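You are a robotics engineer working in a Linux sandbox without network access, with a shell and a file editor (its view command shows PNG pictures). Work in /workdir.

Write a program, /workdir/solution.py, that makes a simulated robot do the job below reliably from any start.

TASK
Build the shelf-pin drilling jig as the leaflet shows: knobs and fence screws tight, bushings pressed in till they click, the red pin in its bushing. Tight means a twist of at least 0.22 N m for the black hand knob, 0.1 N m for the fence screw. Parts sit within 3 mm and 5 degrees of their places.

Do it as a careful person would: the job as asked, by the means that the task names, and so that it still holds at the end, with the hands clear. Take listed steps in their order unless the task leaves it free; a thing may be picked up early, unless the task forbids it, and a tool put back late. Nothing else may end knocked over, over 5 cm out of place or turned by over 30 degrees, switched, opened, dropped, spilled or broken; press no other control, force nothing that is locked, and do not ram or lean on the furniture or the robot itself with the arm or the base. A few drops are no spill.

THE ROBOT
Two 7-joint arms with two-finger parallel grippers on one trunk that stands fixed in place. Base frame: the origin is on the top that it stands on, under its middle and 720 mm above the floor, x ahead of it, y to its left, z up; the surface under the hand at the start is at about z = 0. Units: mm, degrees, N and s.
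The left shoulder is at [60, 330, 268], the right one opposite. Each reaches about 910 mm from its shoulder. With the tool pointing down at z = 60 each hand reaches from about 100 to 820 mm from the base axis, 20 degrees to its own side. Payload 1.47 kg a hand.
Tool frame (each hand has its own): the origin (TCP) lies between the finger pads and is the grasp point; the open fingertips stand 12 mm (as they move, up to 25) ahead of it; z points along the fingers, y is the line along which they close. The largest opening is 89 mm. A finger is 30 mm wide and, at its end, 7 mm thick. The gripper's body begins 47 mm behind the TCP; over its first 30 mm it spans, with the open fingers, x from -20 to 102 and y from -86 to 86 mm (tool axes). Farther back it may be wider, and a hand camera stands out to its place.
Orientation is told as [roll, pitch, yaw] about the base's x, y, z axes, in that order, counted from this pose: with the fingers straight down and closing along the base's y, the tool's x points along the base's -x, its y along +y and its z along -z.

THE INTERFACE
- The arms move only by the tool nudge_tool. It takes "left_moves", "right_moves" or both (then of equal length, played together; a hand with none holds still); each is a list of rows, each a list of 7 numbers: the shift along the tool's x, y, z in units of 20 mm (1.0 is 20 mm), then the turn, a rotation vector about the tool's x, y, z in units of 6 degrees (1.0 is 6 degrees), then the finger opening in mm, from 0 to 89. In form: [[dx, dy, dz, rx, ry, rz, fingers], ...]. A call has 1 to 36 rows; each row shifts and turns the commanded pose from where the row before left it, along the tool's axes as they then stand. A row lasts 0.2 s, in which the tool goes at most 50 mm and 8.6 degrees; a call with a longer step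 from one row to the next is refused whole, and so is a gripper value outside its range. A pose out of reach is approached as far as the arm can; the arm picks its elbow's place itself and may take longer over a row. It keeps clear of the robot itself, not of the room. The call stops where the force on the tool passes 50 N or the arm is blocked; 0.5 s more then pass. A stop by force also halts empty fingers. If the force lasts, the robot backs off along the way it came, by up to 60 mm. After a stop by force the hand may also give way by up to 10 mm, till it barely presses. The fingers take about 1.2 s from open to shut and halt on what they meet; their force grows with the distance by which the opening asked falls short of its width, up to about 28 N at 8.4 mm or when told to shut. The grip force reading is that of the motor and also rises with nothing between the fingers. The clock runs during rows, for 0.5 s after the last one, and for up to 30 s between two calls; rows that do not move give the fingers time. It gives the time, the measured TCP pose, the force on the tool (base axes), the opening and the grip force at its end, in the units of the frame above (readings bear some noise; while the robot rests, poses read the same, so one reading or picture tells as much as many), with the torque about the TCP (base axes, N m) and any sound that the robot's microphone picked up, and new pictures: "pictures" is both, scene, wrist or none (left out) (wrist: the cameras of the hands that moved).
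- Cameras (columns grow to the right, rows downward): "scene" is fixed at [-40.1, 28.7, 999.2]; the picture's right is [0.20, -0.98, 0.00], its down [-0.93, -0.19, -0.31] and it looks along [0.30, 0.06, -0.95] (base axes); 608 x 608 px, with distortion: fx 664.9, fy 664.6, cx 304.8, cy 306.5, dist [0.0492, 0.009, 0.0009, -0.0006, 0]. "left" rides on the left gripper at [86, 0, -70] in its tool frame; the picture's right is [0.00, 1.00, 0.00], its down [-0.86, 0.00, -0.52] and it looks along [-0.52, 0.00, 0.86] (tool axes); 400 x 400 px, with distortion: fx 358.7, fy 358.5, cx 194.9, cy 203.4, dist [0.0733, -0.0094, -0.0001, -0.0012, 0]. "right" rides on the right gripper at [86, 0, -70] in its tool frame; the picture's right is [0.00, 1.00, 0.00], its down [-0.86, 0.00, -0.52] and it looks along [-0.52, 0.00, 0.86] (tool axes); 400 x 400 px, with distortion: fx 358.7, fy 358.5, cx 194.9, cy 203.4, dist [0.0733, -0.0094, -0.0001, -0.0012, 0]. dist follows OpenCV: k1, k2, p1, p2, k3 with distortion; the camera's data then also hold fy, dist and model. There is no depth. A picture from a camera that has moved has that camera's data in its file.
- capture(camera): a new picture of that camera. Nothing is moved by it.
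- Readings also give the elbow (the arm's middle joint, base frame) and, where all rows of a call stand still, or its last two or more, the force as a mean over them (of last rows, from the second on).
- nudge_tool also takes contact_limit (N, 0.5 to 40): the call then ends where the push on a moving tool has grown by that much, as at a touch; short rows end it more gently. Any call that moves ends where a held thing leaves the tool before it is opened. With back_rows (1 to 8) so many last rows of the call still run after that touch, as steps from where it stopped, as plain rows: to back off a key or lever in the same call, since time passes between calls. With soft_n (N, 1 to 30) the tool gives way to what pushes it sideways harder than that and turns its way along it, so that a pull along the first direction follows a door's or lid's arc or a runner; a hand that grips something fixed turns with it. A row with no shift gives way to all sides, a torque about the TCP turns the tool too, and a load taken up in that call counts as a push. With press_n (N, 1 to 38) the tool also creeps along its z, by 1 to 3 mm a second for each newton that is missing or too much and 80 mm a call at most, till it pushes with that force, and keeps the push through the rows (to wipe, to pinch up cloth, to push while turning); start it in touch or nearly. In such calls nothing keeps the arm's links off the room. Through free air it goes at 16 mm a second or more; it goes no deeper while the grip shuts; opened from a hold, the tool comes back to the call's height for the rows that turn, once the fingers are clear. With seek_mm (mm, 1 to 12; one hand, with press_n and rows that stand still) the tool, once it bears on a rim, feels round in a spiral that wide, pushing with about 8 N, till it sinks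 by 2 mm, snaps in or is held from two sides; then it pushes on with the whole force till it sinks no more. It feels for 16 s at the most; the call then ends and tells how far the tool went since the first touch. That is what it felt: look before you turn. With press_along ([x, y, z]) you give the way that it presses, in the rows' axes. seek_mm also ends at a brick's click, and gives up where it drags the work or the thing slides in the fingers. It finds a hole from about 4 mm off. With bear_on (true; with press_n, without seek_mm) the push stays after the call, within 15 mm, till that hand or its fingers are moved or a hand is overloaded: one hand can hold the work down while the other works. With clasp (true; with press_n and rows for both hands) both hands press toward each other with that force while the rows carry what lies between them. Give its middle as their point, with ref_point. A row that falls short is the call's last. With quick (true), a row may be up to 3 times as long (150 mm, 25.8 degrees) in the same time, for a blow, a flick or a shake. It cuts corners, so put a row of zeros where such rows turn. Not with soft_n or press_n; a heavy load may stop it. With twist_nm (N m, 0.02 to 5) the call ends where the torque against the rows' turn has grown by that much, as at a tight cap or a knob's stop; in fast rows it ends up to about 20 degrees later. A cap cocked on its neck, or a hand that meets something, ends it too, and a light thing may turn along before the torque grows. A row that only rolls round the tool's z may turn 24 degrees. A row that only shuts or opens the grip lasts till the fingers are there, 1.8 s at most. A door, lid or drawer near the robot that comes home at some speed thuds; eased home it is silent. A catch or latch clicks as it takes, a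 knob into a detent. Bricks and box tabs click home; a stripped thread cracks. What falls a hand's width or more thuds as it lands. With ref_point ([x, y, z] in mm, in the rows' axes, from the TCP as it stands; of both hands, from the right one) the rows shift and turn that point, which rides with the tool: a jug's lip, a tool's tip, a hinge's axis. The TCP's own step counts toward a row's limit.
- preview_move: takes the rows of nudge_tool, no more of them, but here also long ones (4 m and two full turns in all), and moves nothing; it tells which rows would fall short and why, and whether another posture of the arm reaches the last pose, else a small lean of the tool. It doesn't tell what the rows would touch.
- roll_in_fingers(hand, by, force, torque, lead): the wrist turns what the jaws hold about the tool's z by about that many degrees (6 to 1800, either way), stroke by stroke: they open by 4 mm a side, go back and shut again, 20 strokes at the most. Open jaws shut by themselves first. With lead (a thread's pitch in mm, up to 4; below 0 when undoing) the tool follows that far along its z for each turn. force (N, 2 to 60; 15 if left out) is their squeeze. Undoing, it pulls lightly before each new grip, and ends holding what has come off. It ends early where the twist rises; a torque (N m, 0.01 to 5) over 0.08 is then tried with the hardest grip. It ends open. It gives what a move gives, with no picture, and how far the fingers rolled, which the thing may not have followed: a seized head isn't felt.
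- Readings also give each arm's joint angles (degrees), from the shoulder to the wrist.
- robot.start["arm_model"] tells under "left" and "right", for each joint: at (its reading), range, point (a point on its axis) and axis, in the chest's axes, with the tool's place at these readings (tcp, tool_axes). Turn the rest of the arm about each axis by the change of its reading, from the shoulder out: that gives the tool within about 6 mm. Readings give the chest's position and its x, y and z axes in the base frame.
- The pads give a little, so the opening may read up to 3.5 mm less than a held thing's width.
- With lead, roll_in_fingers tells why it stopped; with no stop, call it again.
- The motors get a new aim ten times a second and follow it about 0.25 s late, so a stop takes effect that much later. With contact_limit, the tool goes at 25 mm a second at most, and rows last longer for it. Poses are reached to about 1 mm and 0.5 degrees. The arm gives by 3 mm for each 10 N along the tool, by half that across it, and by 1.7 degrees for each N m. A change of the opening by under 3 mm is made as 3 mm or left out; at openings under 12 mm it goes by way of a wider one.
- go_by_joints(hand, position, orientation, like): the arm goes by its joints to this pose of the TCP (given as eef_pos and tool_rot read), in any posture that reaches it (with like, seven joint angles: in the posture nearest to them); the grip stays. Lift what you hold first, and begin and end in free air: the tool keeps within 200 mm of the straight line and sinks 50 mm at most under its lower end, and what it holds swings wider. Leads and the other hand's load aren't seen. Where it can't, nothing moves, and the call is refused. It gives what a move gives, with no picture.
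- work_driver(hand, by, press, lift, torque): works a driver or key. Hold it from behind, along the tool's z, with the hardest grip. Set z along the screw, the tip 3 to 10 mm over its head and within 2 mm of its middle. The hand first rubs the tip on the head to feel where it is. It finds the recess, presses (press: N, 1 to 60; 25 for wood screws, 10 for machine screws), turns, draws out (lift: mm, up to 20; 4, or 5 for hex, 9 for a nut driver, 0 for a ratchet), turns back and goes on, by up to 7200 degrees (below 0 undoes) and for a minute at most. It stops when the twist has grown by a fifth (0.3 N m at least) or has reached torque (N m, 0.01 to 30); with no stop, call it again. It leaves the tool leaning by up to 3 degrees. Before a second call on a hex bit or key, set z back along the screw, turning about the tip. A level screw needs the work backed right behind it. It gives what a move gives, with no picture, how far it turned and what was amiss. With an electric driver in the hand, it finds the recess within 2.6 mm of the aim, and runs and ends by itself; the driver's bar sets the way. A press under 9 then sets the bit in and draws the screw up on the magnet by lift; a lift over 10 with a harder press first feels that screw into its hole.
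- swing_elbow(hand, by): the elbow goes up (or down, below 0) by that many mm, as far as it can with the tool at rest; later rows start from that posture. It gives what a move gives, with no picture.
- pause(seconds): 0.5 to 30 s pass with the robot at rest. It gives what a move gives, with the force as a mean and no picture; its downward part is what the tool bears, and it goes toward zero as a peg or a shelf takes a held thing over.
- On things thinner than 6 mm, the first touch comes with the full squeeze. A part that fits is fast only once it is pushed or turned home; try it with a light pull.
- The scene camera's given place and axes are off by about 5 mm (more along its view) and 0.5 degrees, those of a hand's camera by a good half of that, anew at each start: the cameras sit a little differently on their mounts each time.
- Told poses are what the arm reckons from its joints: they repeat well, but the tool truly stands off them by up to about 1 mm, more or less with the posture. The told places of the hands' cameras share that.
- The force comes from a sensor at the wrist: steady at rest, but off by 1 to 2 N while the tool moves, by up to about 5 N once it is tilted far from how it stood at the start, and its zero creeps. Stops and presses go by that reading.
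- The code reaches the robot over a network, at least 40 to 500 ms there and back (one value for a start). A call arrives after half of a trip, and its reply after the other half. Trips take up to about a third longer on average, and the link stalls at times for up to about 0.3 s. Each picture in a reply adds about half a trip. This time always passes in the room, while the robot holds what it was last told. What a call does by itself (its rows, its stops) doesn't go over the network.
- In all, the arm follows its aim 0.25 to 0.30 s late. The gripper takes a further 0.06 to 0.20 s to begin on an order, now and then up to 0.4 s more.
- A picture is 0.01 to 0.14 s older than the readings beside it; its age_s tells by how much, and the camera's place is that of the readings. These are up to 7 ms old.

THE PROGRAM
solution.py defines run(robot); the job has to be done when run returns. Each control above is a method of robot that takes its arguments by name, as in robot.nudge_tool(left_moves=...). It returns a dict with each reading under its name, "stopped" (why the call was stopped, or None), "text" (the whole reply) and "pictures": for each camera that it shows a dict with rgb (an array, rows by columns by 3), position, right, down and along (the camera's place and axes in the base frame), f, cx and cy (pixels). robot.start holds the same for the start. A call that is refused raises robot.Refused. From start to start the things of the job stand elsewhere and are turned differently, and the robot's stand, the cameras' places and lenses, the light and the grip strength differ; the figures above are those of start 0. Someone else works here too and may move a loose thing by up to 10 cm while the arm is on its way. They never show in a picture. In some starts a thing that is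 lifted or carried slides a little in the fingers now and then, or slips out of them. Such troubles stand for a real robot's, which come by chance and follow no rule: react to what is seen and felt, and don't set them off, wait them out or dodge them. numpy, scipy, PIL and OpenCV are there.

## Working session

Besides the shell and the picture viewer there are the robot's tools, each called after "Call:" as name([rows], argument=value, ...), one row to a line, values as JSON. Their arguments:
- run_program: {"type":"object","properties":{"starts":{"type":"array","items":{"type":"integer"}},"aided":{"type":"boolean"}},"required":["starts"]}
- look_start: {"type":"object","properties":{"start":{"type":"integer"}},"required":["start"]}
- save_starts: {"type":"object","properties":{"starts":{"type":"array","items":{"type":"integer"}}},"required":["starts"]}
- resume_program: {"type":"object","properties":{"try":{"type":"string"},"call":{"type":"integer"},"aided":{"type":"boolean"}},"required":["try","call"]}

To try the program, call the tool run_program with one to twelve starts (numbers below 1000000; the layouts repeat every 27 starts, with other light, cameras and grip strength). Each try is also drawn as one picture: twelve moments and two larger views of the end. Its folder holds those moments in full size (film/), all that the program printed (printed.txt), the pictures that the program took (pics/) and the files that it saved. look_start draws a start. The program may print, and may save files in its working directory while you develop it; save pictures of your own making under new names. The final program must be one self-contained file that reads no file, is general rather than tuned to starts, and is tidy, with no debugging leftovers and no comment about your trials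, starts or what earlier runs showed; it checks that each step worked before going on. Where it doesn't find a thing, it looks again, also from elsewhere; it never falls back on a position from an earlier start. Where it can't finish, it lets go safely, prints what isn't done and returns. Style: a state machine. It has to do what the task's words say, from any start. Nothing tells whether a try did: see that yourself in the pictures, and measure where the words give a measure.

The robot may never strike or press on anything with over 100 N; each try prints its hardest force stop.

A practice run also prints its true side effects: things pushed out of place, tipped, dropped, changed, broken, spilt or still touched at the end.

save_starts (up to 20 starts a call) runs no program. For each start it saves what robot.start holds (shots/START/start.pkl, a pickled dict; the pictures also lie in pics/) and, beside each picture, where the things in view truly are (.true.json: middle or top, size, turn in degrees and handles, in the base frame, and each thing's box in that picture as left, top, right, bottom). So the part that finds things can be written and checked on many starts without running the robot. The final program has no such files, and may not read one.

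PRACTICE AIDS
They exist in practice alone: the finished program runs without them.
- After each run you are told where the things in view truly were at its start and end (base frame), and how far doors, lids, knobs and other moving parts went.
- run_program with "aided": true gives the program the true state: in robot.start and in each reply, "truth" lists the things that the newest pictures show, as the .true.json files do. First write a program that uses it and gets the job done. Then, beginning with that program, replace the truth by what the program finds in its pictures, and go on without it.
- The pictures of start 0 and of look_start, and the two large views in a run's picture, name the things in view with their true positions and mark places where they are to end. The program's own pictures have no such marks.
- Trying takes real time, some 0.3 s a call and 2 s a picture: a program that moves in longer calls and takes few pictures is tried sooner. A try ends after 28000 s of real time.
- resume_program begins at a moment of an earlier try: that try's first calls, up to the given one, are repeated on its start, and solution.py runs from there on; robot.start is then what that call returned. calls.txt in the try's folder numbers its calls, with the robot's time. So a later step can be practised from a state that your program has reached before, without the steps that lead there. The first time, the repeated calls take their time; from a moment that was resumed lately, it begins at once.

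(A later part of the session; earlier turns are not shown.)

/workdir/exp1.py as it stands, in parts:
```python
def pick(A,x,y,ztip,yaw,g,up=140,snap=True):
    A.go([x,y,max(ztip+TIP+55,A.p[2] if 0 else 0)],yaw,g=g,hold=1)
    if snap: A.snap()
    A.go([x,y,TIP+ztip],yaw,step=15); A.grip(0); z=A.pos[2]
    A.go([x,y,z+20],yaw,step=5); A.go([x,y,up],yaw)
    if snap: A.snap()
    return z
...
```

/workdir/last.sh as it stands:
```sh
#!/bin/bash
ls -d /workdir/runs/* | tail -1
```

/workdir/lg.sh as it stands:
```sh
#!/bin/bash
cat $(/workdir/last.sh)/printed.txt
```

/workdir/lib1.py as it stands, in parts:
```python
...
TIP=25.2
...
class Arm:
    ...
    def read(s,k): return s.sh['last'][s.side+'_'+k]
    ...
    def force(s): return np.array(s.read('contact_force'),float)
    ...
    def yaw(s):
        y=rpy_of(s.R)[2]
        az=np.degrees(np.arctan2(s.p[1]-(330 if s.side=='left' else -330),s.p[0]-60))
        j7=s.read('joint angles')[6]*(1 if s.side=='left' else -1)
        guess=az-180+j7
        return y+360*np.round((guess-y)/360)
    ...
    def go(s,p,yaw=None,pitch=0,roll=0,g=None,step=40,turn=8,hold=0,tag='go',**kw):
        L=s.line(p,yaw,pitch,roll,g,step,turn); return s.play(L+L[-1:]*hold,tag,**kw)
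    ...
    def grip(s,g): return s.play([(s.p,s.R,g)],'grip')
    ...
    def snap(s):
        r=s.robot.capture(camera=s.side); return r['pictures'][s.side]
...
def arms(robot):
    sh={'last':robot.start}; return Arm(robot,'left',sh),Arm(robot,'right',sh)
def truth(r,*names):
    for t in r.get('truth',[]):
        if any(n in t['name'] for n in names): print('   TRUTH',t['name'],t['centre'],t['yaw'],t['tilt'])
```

```bash
cd /workdir; ./lg.sh | cut -c1-170 | head -32
```

```text
 306.4 l go: [251.5, 186.5, 94.2] [0.3, -0.4, 60.1] F [0.0, 0.1, -0.1] T [-0.01, 0.01, -0.01] w 44.3 0.0 j7 -81.2  
 307.6 l go: [251.4, 186.6, 94.1] [0.0, 0.0, 60.1] F [0.2, 0.0, -0.1] T [0.0, 0.05, 0.0] w 44.3 0.0 j7 -81.6  
 315.2 r go: [245.3, -59.4, 280.7] [-0.1, 0.2, 88.4] F [-0.3, -0.4, -0.3] T [0.07, -0.03, -0.03] w 55.1 0.1 j7 104.2  
 316.6 r go: [244.6, -18.5, 129.5] [0.1, 0.0, 88.5] F [0.1, -0.1, -0.4] T [0.02, 0.02, -0.01] w 55.1 0.1 j7 104.1  
 318.2 r go: [245.3, -17.6, 66.5] [0.0, -0.2, 88.5] F [-0.1, -0.5, 0.0] T [0.08, -0.01, -0.02] w 55.1 0.1 j7 102.5  
 320.1 r grip: [245.0, -17.6, 66.6] [-0.1, -0.3, 88.4] F [0.2, -0.2, 0.0] T [0.08, -0.02, -0.05] w 35.9 27.7 j7 102.7  
 323.1 l roll -257: [251.7, 186.8, 94.1] [-0.2, 0.1, -42.7] F [0.3, 0.1, -0.7] T [0.0, 0.07, -0.01] w 44.3 0.1 j7 141.3  
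 324.4 l grip: [252.3, 187.2, 94.2] [-0.3, 0.1, -42.8] F [0.1, 0.2, 0.1] T [0.04, 0.01, 0.01] w 33.5 28.0 j7 141.2  
 325.4 l roll 9: [252.4, 187.2, 94.1] [-0.3, 0.1, -51.7] F [0.7, -0.8, -0.2] T [0.1, -0.02, 0.0] w 33.5 27.5 j7 133.5  
 326.4 l roll 9: [252.4, 187.2, 94.1] [-0.3, 0.1, -61.0] F [-0.1, -0.2, -0.1] T [-0.08, -0.07, 0.1] w 33.5 27.6 j7 125.5  
 327.2 l roll 3: [252.5, 187.2, 94.1] [-0.3, 0.1, -63.6] F [0.7, -1.2, 0.1] T [0.1, 0.02, 0.07] w 33.5 28.0 j7 123.2  
 328.2 l roll 9: [252.6, 187.2, 94.1] [-0.3, -0.1, -72.8] F [1.4, -1.4, -0.2] T [0.1, 0.13, 0.15] w 34.0 27.5 j7 115.1  
 329.0 l roll 3: [252.7, 187.3, 94.1] [-0.3, -0.1, -75.7] F [-0.4, 1.0, 1.9] T [0.11, 0.17, 0.07] w 34.0 27.8 j7 112.6  
 330.0 l roll 9: [252.4, 187.2, 94.0] [-0.3, -0.1, -84.6] F [0.3, -0.2, 0.5] T [0.02, 0.09, 0.26] w 34.0 28.2 j7 105.0  
 330.8 l roll 3: [252.5, 187.2, 94.0] [-0.3, -0.1, -87.5] F [1.7, -1.3, -0.1] T [0.15, 0.05, 0.25] w 34.0 28.2 j7 102.5  
 331.6 l roll 3: [252.6, 187.2, 94.0] [-0.3, -0.1, -90.4] F [-0.3, -0.1, 0.4] T [-0.02, -0.17, 0.12] w 34.0 28.0 j7 100.1  
 332.4 l roll 3: [252.7, 187.1, 94.0] [-0.3, -0.1, -93.4] F [-0.4, 0.7, 2.5] T [0.09, 0.27, 0.31] w 34.0 27.8 j7 97.5  
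 333.2 l roll 3: [252.5, 187.1, 94.0] [-0.2, -0.1, -96.3] F [1.7, -0.2, -0.2] T [0.01, -0.19, 0.33] w 34.0 27.7 j7 95.0  
 334.0 l roll 3: [252.6, 187.1, 94.0] [-0.1, -0.1, -99.5] F [1.5, -1.9, 0.1] T [0.05, -0.11, 0.24] w 34.0 28.2 j7 92.3  
 334.8 l roll 3: [252.7, 187.0, 94.0] [-0.1, -0.1, -102.2] F [1.7, -1.9, 0.1] T [0.05, 0.04, 0.4] w 34.0 27.7 j7 89.9  
 335.6 l roll 3: [252.5, 187.0, 94.0] [-0.1, -0.1, -105.3] F [3.3, -1.2, 0.0] T [0.08, 0.09, 0.4] w 34.0 27.6 j7 87.3  
 336.4 l roll 3: [252.6, 187.0, 94.0] [-0.1, -0.1, -108.4] F [2.5, -2.2, -0.3] T [0.02, 0.04, 0.42] w 34.0 28.6 j7 84.6  
 337.2 l roll 3: [252.8, 186.9, 94.0] [-0.1, -0.1, -111.1] F [1.9, -1.2, -0.1] T [-0.06, -0.07, 0.44] w 34.0 28.1 j7 82.3  
 337.9 l roll 3: [252.8, 186.8, 94.0] [0.0, -0.1, -114.1] F [2.4, -0.7, -0.1] T [0.16, 0.21, 0.39] w 34.0 28.4 j7 79.7  
 338.7 l roll 3: [252.6, 186.7, 94.0] [0.0, -0.1, -117.2] F [2.9, -0.4, 0.1] T [0.08, 0.12, 0.49] w 34.0 27.7 j7 77.1  
 339.5 l roll 3: [252.6, 186.7, 94.0] [0.0, -0.2, -120.2] F [3.2, -2.9, 0.0] T [0.11, 0.04, 0.51] w 34.0 28.0 j7 74.4  
 340.3 l roll 3: [252.8, 186.7, 94.0] [0.0, -0.2, -123.3] F [0.4, 0.2, 0.5] T [0.08, -0.03, 0.41] w 34.0 27.3 j7 71.6  
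 341.1 l roll 3: [252.7, 186.8, 94.0] [0.1, -0.2, -125.8] F [3.1, -0.3, -0.3] T [0.15, 0.13, 0.5] w 34.0 28.1 j7 69.5  
 341.9 l roll 3: [252.7, 186.8, 94.0] [0.2, -0.2, -129.3] F [1.9, -2.8, -0.2] T [-0.01, 0.01, 0.45] w 34.0 27.9 j7 66.4  
 342.8 l roll 3: [252.7, 187.2, 94.0] [0.2, -0.2, -131.9] F [0.5, 0.4, 0.6] T [0.02, -0.02, 0.42] w 34.3 27.9 j7 64.1  
 343.6 l roll 3: [252.6, 187.0, 94.0] [0.2, -0.3, -135.2] F [1.0, -1.2, -0.3] T [0.09, 0.11, 0.34] w 34.3 27.6 j7 61.2  
 344.6 l roll 3: [253.0, 186.8, 94.1] [0.2, -0.2, -138.4] F [0.8, 1.0, 0.9] T [0.13, 0.02, 0.34] w 34.8 27.8 j7 58.5  
```

```bash
cd /workdir && ls && cat lib1.py && cat exp1.py && cat solution.py && cat camlib.py
```

```text
camlib.py
exp1.py
last.sh
lg.sh
lib0.py
lib1.py
m1.png
m2.png
mont.py
montr.py
pics
runs
shots
solution.py
start0
survey.py
import numpy as np, cv2, pickle, time
from scipy.spatial.transform import Rotation as Rot
DOWN=np.diag([-1.,1.,-1.])
TIP=25.2
def rot_of(rpy): return Rot.from_euler('xyz',rpy,degrees=True).as_matrix()@DOWN
def rpy_of(R): return Rot.from_matrix(R@DOWN.T).as_euler('xyz',degrees=True)
def tool(yaw,pitch=0,roll=0): return rot_of([roll,pitch,yaw])
class Arm:
    def __init__(s,robot,side,shared):
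        s.robot,s.side,s.sh=robot,side,shared
        s.g=s.read('gripper_width'); s.g=min(89,s.g); s.sync()
    def read(s,k): return s.sh['last'][s.side+'_'+k]
    @property
    def pos(s): return np.array(s.read('eef_pos'),float)
    @property
    def rot(s): return rot_of(s.read('tool_rot'))
    @property
    def force(s): return np.array(s.read('contact_force'),float)
    def sync(s): s.p,s.R=s.pos,s.rot
    def yaw(s):
        y=rpy_of(s.R)[2]
        az=np.degrees(np.arctan2(s.p[1]-(330 if s.side=='left' else -330),s.p[0]-60))
        j7=s.read('joint angles')[6]*(1 if s.side=='left' else -1)
        guess=az-180+j7
        return y+360*np.round((guess-y)/360)
    def show(s,tag=''):
        r=s.sh['last']; h=s.side
        extra={k:v for k,v in r.items() if not k.startswith(('left','right','chest')) and not k.startswith('stopped') and k not in('text','pictures','stopped','time_s','truth','stops so far')}
        print(f"{r['time_s']:6.1f} {h[0]} {tag}:",r[h+'_eef_pos'],r[h+'_tool_rot'],'F',r[h+'_contact_force'],'T',r[h+'_wrist_torque'],'w',r[h+'_gripper_width'],r[h+'_finger_force'],'j7',r[h+'_joint angles'][6],(r['stopped'] or '')[:110],extra or '')
    def play(s,poses,tag='',**kw):
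        """poses: list of (p,R,g)"""
        while poses:
            part,poses=poses[:36],poses[36:]
            rows=[];p,R=s.p,s.R
            for q,Q,g in part:
                rows.append([float(v) for v in (*(R.T@(q-p)/20),*(Rot.from_matrix(R.T@Q).as_rotvec(degrees=True)/6),g)]); p,R=q,Q
            r=s.sh['last']=s.robot.nudge_tool(**{s.side+'_moves':rows},**kw)
            s.p,s.R,s.g=p,R,g
            if r['stopped'] or 'press_n' in kw or 'soft_n' in kw: s.sync(); break
        s.show(tag)
        return r
    def line(s,p,yaw=None,pitch=0,roll=0,g=None,step=40,turn=8,start=None):
        p0,R0,y0=start or (s.p,s.R,s.yaw())
        p=np.array(p,float); g=s.g if g is None else g
        a0=rpy_of(R0); a0[2]=y0; a1=np.array([roll,pitch,y0 if yaw is None else yaw],float)
        n=int(max(1,np.ceil(np.linalg.norm(p-p0)/step),np.ceil(np.abs(a1-a0).sum()/turn)))
        return [(p0+(p-p0)*k/n,rot_of(a0+(a1-a0)*k/n),g) for k in range(1,n+1)]
    def go(s,p,yaw=None,pitch=0,roll=0,g=None,step=40,turn=8,hold=0,tag='go',**kw):
        L=s.line(p,yaw,pitch,roll,g,step,turn); return s.play(L+L[-1:]*hold,tag,**kw)
    def settle(s,p,yaw,tol=0.3,tries=4,pitch=0,roll=0):
        p=np.array(p,float)
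        for _ in range(tries):
            e=p-s.pos; er=Rot.from_matrix(tool(yaw,pitch,roll)@s.rot.T)
            if np.linalg.norm(e[:2])<tol and np.degrees(er.magnitude())<0.35: return
            s.play([(s.p+e*0.7,Rot.from_rotvec(er.as_rotvec()*0.7).as_matrix()@s.R,s.g)],'settle')
    def grip(s,g): return s.play([(s.p,s.R,g)],'grip')
    def still(s,n,tag='still',**kw): return s.play([(s.p,s.R,s.g)]*n,tag,**kw)
    def snap(s):
        r=s.robot.capture(camera=s.side); return r['pictures'][s.side]
    def other(s,name,**kw):
        r=s.sh['last']=getattr(s.robot,name)(hand=s.side,**kw); s.sync(); s.show(name); return r
def arms(robot):
    sh={'last':robot.start}; return Arm(robot,'left',sh),Arm(robot,'right',sh)
def truth(r,*names):
    for t in r.get('truth',[]):
        if any(n in t['name'] for n in names): print('   TRUTH',t['name'],t['centre'],t['yaw'],t['tilt'])
def pick(A,x,y,ztip,yaw,g,up=140,snap=True):
    A.go([x,y,max(ztip+TIP+55,A.p[2] if 0 else 0)],yaw,g=g,hold=1)
    if snap: A.snap()
    A.go([x,y,TIP+ztip],yaw,step=15); A.grip(0); z=A.pos[2]
    A.go([x,y,z+20],yaw,step=5); A.go([x,y,up],yaw)
    if snap: A.snap()
    return z
def insert(A,x,y,z_touch,z_end,yaw,g,release=True,seek=4):
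    A.go([x,y,z_touch+35],yaw); A.snap()
    A.go([x,y,z_touch+3],yaw,step=10,hold=1)
    r=A.go([x,y,max(z_end-1,z_touch-6)],yaw,step=1,contact_limit=3,tag='enter')
    if r['stopped'] and A.pos[2]>z_touch-3:
        A.snap()
        r=A.still(3,'seek',press_n=8,seek_mm=seek)
    if A.pos[2]>z_end+1:
        r=A.go([*A.p[:2],z_end-2],yaw,step=3,contact_limit=4,tag='down')
    A.snap()
    if release:
        A.grip(g); A.go([*A.p[:2],150],yaw); A.snap()
def roll(A,deg,g=None,step=24,**kw):
    n=int(np.ceil(abs(deg)/step)); y=A.yaw()
    return A.play([(A.p,tool(y-deg*k/n),A.g if g is None else g) for k in range(1,n+1)],f'roll {deg:.0f}',**kw)
exec(open('/workdir/lib1.py').read()); exec(open('/workdir/exp1.py').read())
def run(robot):
    L,R=arms(robot); L.g=44
    L.go([252,186.7,100],L.yaw(),hold=2); L.sync()
    L.go([252,186.7,94],L.yaw(),hold=2)
    R.go([245,-60,280],-271.7,g=55); R.sync()
    R.go([245.6,-18,130],-271.7); R.go([245.6,-18,42+TIP],-271.7,step=15); R.grip(0); R.snap()
    roll(L,-360/7*5); L.grip(0)
    for k in range(50):
        r=roll(L,9 if abs(L.read('wrist_torque')[2])<0.08 else 3,step=4.5)
        if abs(r['left_wrist_torque'][2])>1.0 or L.read('joint angles')[6]<-150: break
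    truth(robot.capture(camera='scene'),'base','knob')
    L.grip(44); R.snap()
import numpy as np, cv2, json, pickle
def load(png):
    d=json.load(open(png[:-4]+'.json')); d={k:(np.array(v) if isinstance(v,list) else v) for k,v in d.items()}
    d['rgb']=cv2.imread(png)[:,:,::-1].copy(); return d
def project(p,X):
    X=np.asarray(X,float); v=X-p['position']
    z=v@p['along']; x=v@p['right']/z; y=v@p['down']/z
    k1,k2,p1,p2,k3=p.get('dist',[0]*5); r2=x*x+y*y; k=1+k1*r2+k2*r2*r2+k3*r2**3
    xd=x*k+2*p1*x*y+p2*(r2+2*x*x); yd=y*k+p1*(r2+2*y*y)+2*p2*x*y
    return np.stack([p['f']*xd+p['cx'],p.get('fy',p['f'])*yd+p['cy']],-1)
def ray(p,uv):
    K=np.array([[p['f'],0,p['cx']],[0,p.get('fy',p['f']),p['cy']],[0,0,1]])
    n=cv2.undistortPoints(np.array(uv,float).reshape(-1,1,2),K,np.array(p['dist'],float)).reshape(-1,2)
    return n[:,:1]*p['right']+n[:,1:]*p['down']+p['along']
def onz(p,uv,z):
    d=ray(p,uv); return p['position']+d*((z-p['position'][2])/d[:,2:])
def warp(p,o,u,v,w,h):
    o,u,v=map(np.array,(o,u,v))
    X=o+np.arange(w)[None,:,None]*u+np.arange(h)[:,None,None]*v
    m=project(p,X).astype(np.float32)
    return cv2.remap(p['rgb'],m[...,0],m[...,1],cv2.INTER_CUBIC)
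def top(p,c,z,hx,hy,s=0.25):
    # up = +x, left = +y
    return warp(p,[c[0]+hx,c[1]+hy,z],[0,-s,0],[-s,0,0],int(2*hy/s),int(2*hx/s))
def grid(im,c,hx,hy,s,step=10):
    im=np.ascontiguousarray(im[:,:,::-1]).copy()
    for x in np.arange(np.ceil((c[0]-hx)/step)*step,c[0]+hx,step):
        r=int(round((c[0]+hx-x)/s)); cv2.line(im,(0,r),(8,r),(0,0,255),1); cv2.putText(im,str(int(x)),(9,r+4),0,0.35,(0,0,255),1)
    for y in np.arange(np.ceil((c[1]-hy)/step)*step,c[1]+hy,step):
        q=int(round((c[1]+hy-y)/s)); cv2.line(im,(q,0),(q,8),(0,0,255),1); cv2.putText(im,str(int(y)),(q-10,20),0,0.35,(0,0,255),1)
    return im
def tri(ps,uvs):
    A=np.zeros((3,3));b=np.zeros(3);ds=[]
    for p,uv in zip(ps,uvs):
        d=ray(p,uv)[0]; d/=np.linalg.norm(d); M=np.eye(3)-np.outer(d,d); A+=M; b+=M@p['position']
    X=np.linalg.solve(A,b); return X,[np.round(project(p,X)-uv,1) for p,uv in zip(ps,uvs)]
```

View /workdir/start0/pics/000_scene.png

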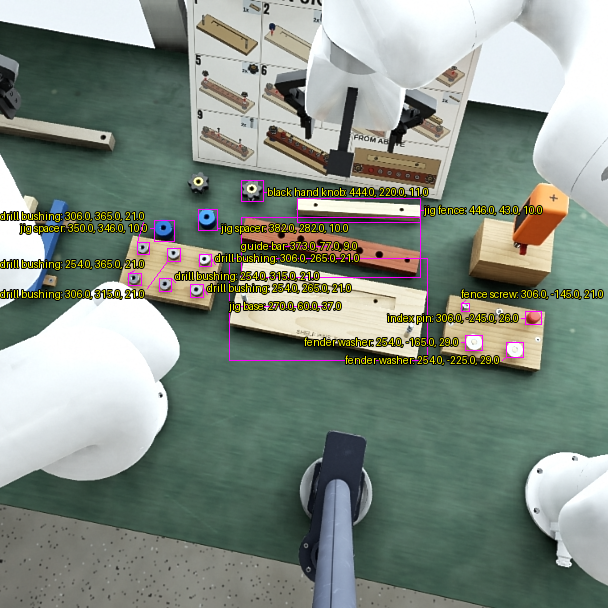

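```bash
cd /workdir && ls runs && ls runs/005_start0/pics | grep png | tr '\n' ' ' && tail -5 runs/015_start0/calls.txt && cat mont.py montr.py && cat shots/0/pics/000_scene.true.json | head -c 5000
```

```text
002_start1
004_start0
005_start0
006_start0
007_start0
008_start0
009_start0
010_start0
011_start0
012_start0
013_start0
014_start0
015_start0
000_left.png 000_right.png 000_scene.png 004_left.png 007_left.png 010_left.png 012_left.png 015_left.png 017_left.png 020_left.png 022_left.png 026_right.png 028_right.png 030_right.png 033_right.png 035_right.png 039_right.png 041_right.png 043_right.png 046_right.png 048_right.png 052_right.png 053_scene.png 276 364.8 s nudge_tool
277 365.6 s nudge_tool
278 365.7 s capture
279 366.7 s nudge_tool
280 366.8 s capture
import sys,cv2,numpy as np
def mont(files,out,cols=3,scale=1.0,labels=True):
    ims=[]
    for f in files:
        im=cv2.imread(f)
        if scale!=1: im=cv2.resize(im,None,fx=scale,fy=scale,interpolation=cv2.INTER_CUBIC if scale>1 else cv2.INTER_AREA)
        if labels: cv2.putText(im,f[-34:],(3,12),cv2.FONT_HERSHEY_SIMPLEX,0.4,(0,255,255),1)
        ims.append(im)
    h=max(i.shape[0] for i in ims); w=max(i.shape[1] for i in ims)
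    rows=(len(ims)+cols-1)//cols
    M=np.zeros((rows*h,cols*w,3),np.uint8)
    for k,i in enumerate(ims):
        M[k//cols*h:k//cols*h+i.shape[0],k%cols*w:k%cols*w+i.shape[1]]=i
    cv2.imwrite(out,M)
if __name__=='__main__':
    mont(sys.argv[4:],sys.argv[1],int(sys.argv[2]),float(sys.argv[3]))
import sys,cv2,numpy as np
from mont import *
out,cols,scale=sys.argv[1],int(sys.argv[2]),float(sys.argv[3])
fs=[]
for i,f in enumerate(sys.argv[4:]):
    im=cv2.imread(f)[::-1,::-1]; cv2.imwrite(f'/tmp/r{i}_{f.split("/")[-1]}',im); fs.append(f'/tmp/r{i}_{f.split("/")[-1]}')
mont(fs,out,cols,scale)
{"time_s": 0.0, "things": [{"name": "jig base", "centre": [270.0, 60.0, 37.0], "size": [292.0, 110.0, 74.0], "yaw": -90.0, "tilt": 0, "foot_top_z": [0.0, 74.0], "box": [229, 258, 427, 360]}, {"name": "guide bar", "centre": [373.0, 77.0, 9.0], "size": [286.0, 36.0, 18.0], "yaw": -91.0, "tilt": 0, "foot_top_z": [0.0, 18.0], "box": [241, 217, 420, 277]}, {"name": "jig fence", "centre": [446.0, 43.0, 10.0], "size": [200.0, 20.0, 20.0], "yaw": -82.0, "tilt": 0, "foot_top_z": [0.0, 20.0], "box": [297, 198, 420, 222]}, {"name": "jig spacer", "centre": [382.0, 282.0, 10.0], "size": [28.0, 28.0, 20.0], "yaw": -81.0, "tilt": 0, "foot_top_z": [0.0, 20.0], "box": [198, 209, 217, 230]}, {"name": "fender washer", "centre": [254.0, -165.0, 29.0], "size": [24.0, 24.0, 2.0], "yaw": -90.0, "tilt": 0, "foot_top_z": [28.0, 30.0], "box": [465, 335, 482, 350]}, {"name": "jig spacer", "centre": [350.0, 346.0, 10.0], "size": [28.0, 28.0, 20.0], "yaw": -115.0, "tilt": 0, "foot_top_z": [0.0, 20.0], "box": [154, 220, 174, 241]}, {"name": "fender washer", "centre": [254.0, -225.0, 29.0], "size": [24.0, 24.0, 2.0], "yaw": -77.0, "tilt": 0, "foot_top_z": [28.0, 30.0], "box": [506, 342, 523, 357]}, {"name": "index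 pin", "centre": [306.0, -245.0, 26.0], "size": [18.0, 18.0, 47.0], "yaw": -90.0, "tilt": 0, "foot_top_z": [2.0, 49.0], "box": [525, 311, 541, 324]}, {"name": "drill bushing", "centre": [254.0, 365.0, 21.0], "size": [18.0, 18.0, 25.0], "yaw": -90.0, "tilt": 0, "foot_top_z": [8.0, 33.0], "box": [128, 273, 141, 285]}, {"name": "drill bushing", "centre": [254.0, 315.0, 21.0], "size": [18.0, 18.0, 25.0], "yaw": -90.0, "tilt": 0, "foot_top_z": [8.0, 33.0], "box": [159, 278, 171, 291]}, {"name": "drill bushing", "centre": [254.0, 265.0, 21.0], "size": [18.0, 18.0, 25.0], "yaw": -90.0, "tilt": 0, "foot_top_z": [8.0, 33.0], "box": [190, 284, 203, 297]}, {"name": "drill bushing", "centre": [306.0, 365.0, 21.0], "size": [18.0, 18.0, 25.0], "yaw": -90.0, "tilt": 0, "foot_top_z": [8.0, 33.0], "box": [137, 242, 149, 254]}, {"name": "drill bushing", "centre": [306.0, 315.0, 21.0], "size": [18.0, 18.0, 25.0], "yaw": -90.0, "tilt": 0, "foot_top_z": [8.0, 33.0], "box": [167, 248, 180, 261]}, {"name": "drill bushing", "centre": [306.0, 265.0, 21.0], "size": [18.0, 18.0, 25.0], "yaw": -90.0, "tilt": 0, "foot_top_z": [8.0, 33.0], "box": [199, 254, 211, 266]}, {"name": "black hand knob", "centre": [444.0, 220.0, 11.0], "size": [35.0, 34.0, 22.0], "yaw": -88.0, "tilt": 0, "foot_top_z": [0.0, 23.0], "box": [241, 180, 263, 201]}, {"name": "fence screw", "centre": [306.0, -145.0, 21.0], "size": [11.0, 11.0, 34.0], "yaw": -90.0, "tilt": 0, "foot_top_z": [4.0, 38.0], "box": [461, 303, 469, 311]}]}
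```

```bash
cd /workdir && python montr.py m1.png 4 1 runs/005_start0/pics/0{04,07,10,12,15,17,20,22}_left.png runs/005_start0/pics/0{26,28,30,33,35,39,41,43}_right.png
```

```text
(no output)
```

View /workdir/m1.png

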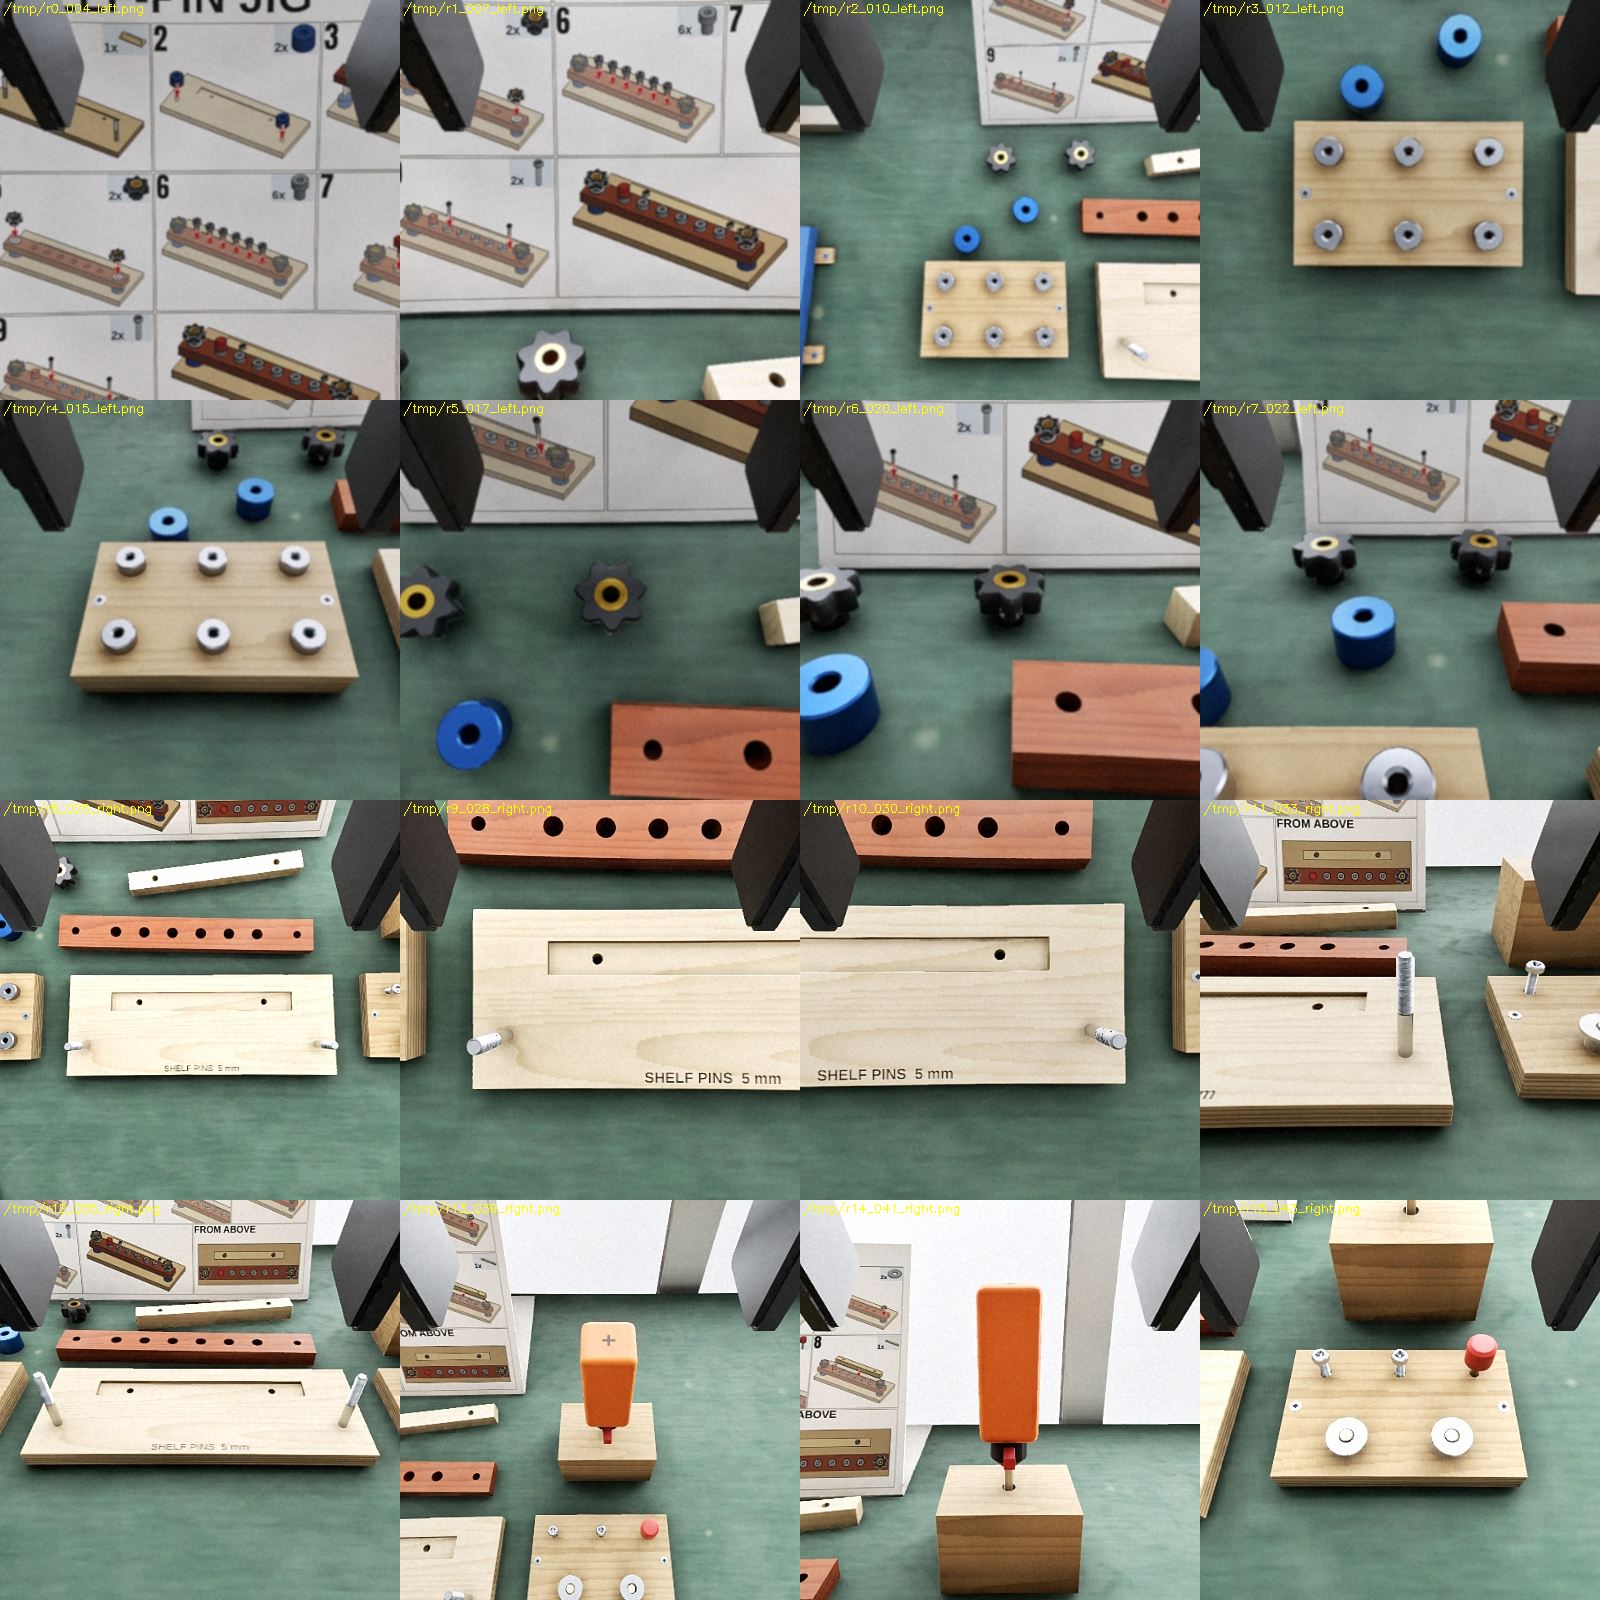

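```bash
cd /workdir && cat > solution.py <<'EOF'
exec(open('/workdir/lib1.py').read()); exec(open('/workdir/exp1.py').read())
def find(r,name):
    return [t for t in r.get('truth',[]) if name in t['name']]
def run(robot):
    L,R=arms(robot); L.g=44
    R.grip(55); R.go([245,-18,160],R.yaw()); R.go([245,-200,300],-180)
    L.go([252,186.7,170],L.yaw()); L.go([254,265,150],-90,g=36)
    r=robot.capture(camera='scene'); truth(r,'base','bar')
    b=find(r,'bar')[0]; c=np.array(b['centre'][:2]); a=np.radians(b['yaw']); u=-np.array([np.cos(a),np.sin(a)])
    for (x,y),d in (((254,265),80),((306,265),48)):
        pick(L,x,y,26,-90,36)
        h=c+u*d
        L.go([*h,140],-90); L.go([*h,110],-90,hold=1); L.snap()
        L.go([*h,TIP+26+56-8+3],-90,step=10,hold=1)
        r=L.go([*h,TIP+56],-90,step=1,contact_limit=3,tag='enter')
        L.snap()
        for k in range(14):
            r=L.go([*L.p[:2],L.p[2]-1.5],-90,hold=1,tag='push')
            if abs(L.force[2])>35: break
        print(r['text'])
        L.snap(); L.grip(36); L.go([*h,140],-90); L.snap()
        truth(robot.capture(camera='scene'),'bushing','bar')
EOF
```

```text
(no output)
```

Call:
resume_program(try="runs/015_start0", call=280, aided=true)

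```text
start 0: the program crashed; ended at 407 s after 35 calls; force stops 0; side effects: none; picture: runs/016_start0/film.png
truly, at the start (base frame, mm): jig base middle [270.0, 60.0, 37.0], turned -90.0 degrees; guide bar middle [373.0, 77.0, 9.0], turned -91.0 degrees; jig fence middle [446.0, 43.0, 10.0], turned -82.0 degrees; jig spacer middle [382.0, 282.0, 10.0], turned -81.0 degrees; fender washer middle [254.0, -165.0, 29.0], turned -90.0 degrees; jig spacer middle [350.0, 346.0, 10.0], turned -115.0 degrees; fender washer middle [254.0, -225.0, 29.0], turned -77.0 degrees; index pin middle [306.0, -245.0, 26.0], turned -90.0 degrees; drill bushing middle [254.0, 365.0, 21.0], turned -90.0 degrees; drill bushing middle [254.0, 315.0, 21.0], turned -90.0 degrees; drill bushing middle [254.0, 265.0, 21.0], turned -90.0 degrees; drill bushing middle [306.0, 365.0, 21.0], turned -90.0 degrees; drill bushing middle [306.0, 315.0, 21.0], turned -90.0 degrees; drill bushing middle [306.0, 265.0, 21.0], turned -90.0 degrees; black hand knob middle [444.0, 220.0, 11.0], turned -88.0 degrees; fence screw middle [306.0, -145.0, 21.0], turned -90.0 degrees
truly, at the end (base frame, mm): jig base middle [270.0, 61.0, 37.0], turned -92.0 degrees; guide bar middle [248.0, 62.0, 47.0], turned -92.0 degrees; jig fence middle [446.0, 43.0, 10.0], turned -82.0 degrees; jig spacer middle [244.0, -63.0, 28.0], turned -83.0 degrees; fender washer middle [244.0, -63.0, 57.0], turned -76.0 degrees; index pin middle [306.0, -245.0, 26.0], turned -90.0 degrees; drill bushing middle [254.0, 365.0, 21.0], turned -90.0 degrees; drill bushing middle [254.0, 315.0, 21.0], turned -90.0 degrees; drill bushing middle [251.0, 142.0, 54.0], turned -90.0 degrees; black hand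 knob middle [254.0, 187.0, 69.0], turned 44.0 degrees; fence screw middle [306.0, -145.0, 21.0], turned -90.0 degrees; black hand knob middle [440.0, 309.0, 11.0], turned -65.0 degrees; fence screw middle [306.0, -195.0, 21.0], turned -90.0 degrees; orange electric screwdriver middle [404.0, -202.0, 159.0], turned -90.0 degrees; orange electric screwdriver direction bar middle [399.0, -202.0, 108.0], slid to 5.0 (shut -5.0, open 5.0); jig leaflet middle [585.0, 124.0, 133.0], turned -89.0 degrees
truly, parts that move: orange electric screwdriver direction bar slides from -5 (shut) to 5 (open) mm: 5 at the start, 5 to 5 on the way, 5 at the end
1.4, 140.8, 83.4] [-0.3, 0.3, -90.1] F [-5.4, 4.4, 16.6] T [0.13, 0.18, 0.0] w 18.1 28.3 j7 110.6  
 399.0 l push: [251.5, 140.9, 82.4] [-0.2, 0.2, -90.1] F [-5.7, 3.0, 17.0] T [0.1, 0.22, 0.01] w 18.1 28.3 j7 110.6  
 400.0 l push: [251.2, 140.5, 81.3] [-0.2, 0.2, -90.1] F [-5.9, 2.9, 17.0] T [0.11, 0.2, 0.01] w 18.1 27.9 j7 110.6  
 401.0 l push: [251.2, 140.5, 81.1] [-0.2, 0.1, -90.1] F [-8.0, 5.5, 22.7] T [0.11, 0.15, 0.01] w 18.1 27.8 j7 110.6  
 402.0 l push: [251.2, 140.5, 81.0] [-0.1, 0.1, -90.1] F [-9.2, 6.9, 26.3] T [0.1, 0.15, 0.02] w 18.1 28.0 j7 110.6  
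 403.0 l push: [251.2, 140.4, 81.0] [-0.1, 0.1, -90.1] F [-10.3, 7.9, 29.4] T [0.12, 0.15, 0.02] w 18.1 27.7 j7 110.6  
 404.0 l push: [251.3, 140.4, 81.0] [-0.1, 0.1, -90.1] F [-12.2, 10.0, 35.3] T [0.14, 0.18, 0.01] w 18.1 28.3 j7 110.6  
time_s: 404.0
left_eef_pos: [251.3, 140.4, 81.0]
left_tool_rot: [-0.1, 0.1, -90.1]
left_contact_force: [-12.2, 10.0, 35.3]
left_wrist_torque: [0.14, 0.18, 0.01]
left_gripper_width: 18.1
left_finger_force: 28.3
left_joint angles: [5.8, -31.5, 45.4, 166.0, 33.4, 42.6, 110.6]
left_elbow: [-65.1, 304.8, 536.9]
right_eef_pos: [246.1, -200.1, 301.0]
right_tool_rot: [-0.1, -0.1, 179.9]
right_contact_force: [-0.2, -0.3, -0.1]
right_wrist_torque: [0.05, -0.02, -0.03]
right_gripper_width: 54.8
right_finger_force: 0.1
right_joint angles: [1.5, -56.0, 20.2, 144.2, 16.8, 90.2, 13.3]
right_elbow: [-156.0, -317.9, 472.8]
left joints allow a turn about the tool's z of: [350.0, -80.0]
chest position: [-0.2, -0.0, 268.1]
chest axes: [[1.0, 0.0, 0.0003], [0.0, 1.0, 0.0002], [-0.0003, -0.0002, 1.0]]
 406.2 l grip: [251.2, 140.5, 81.3] [-0.2, 0.2, -90.1] F [0.0, -0.5, 0.2] T [0.08, 0.03, -0.01] w 35.9 0.0 j7 110.7  
 407.2 l go: [250.1, 142.6, 139.5] [0.1, 0.0, -90.0] F [-0.1, 0.4, -0.3] T [-0.05, 0.0, -0.01] w 35.9 0.1 j7 110.6  
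   TRUTH guide bar [248.0, 62.0, 47.0] -92.0 0
   TRUTH drill bushing [254.0, 365.0, 21.0] -90.0 0
   TRUTH drill bushing [254.0, 315.0, 21.0] -90.0 0
   TRUTH drill bushing [251.0, 142.0, 54.0] -90.0 0
Traceback (most recent call last):
  File "solution.py", line 22, in run
    truth(robot.capture(camera='scene'),'bushing','bar')
    ~~~~~^^^^^^^^^^^^^^^^^^^^^^^^^^^^^^^^^^^^^^^^^^^^^^^
  File "<string>", line 66, in truth
KeyError: 'yaw'
```

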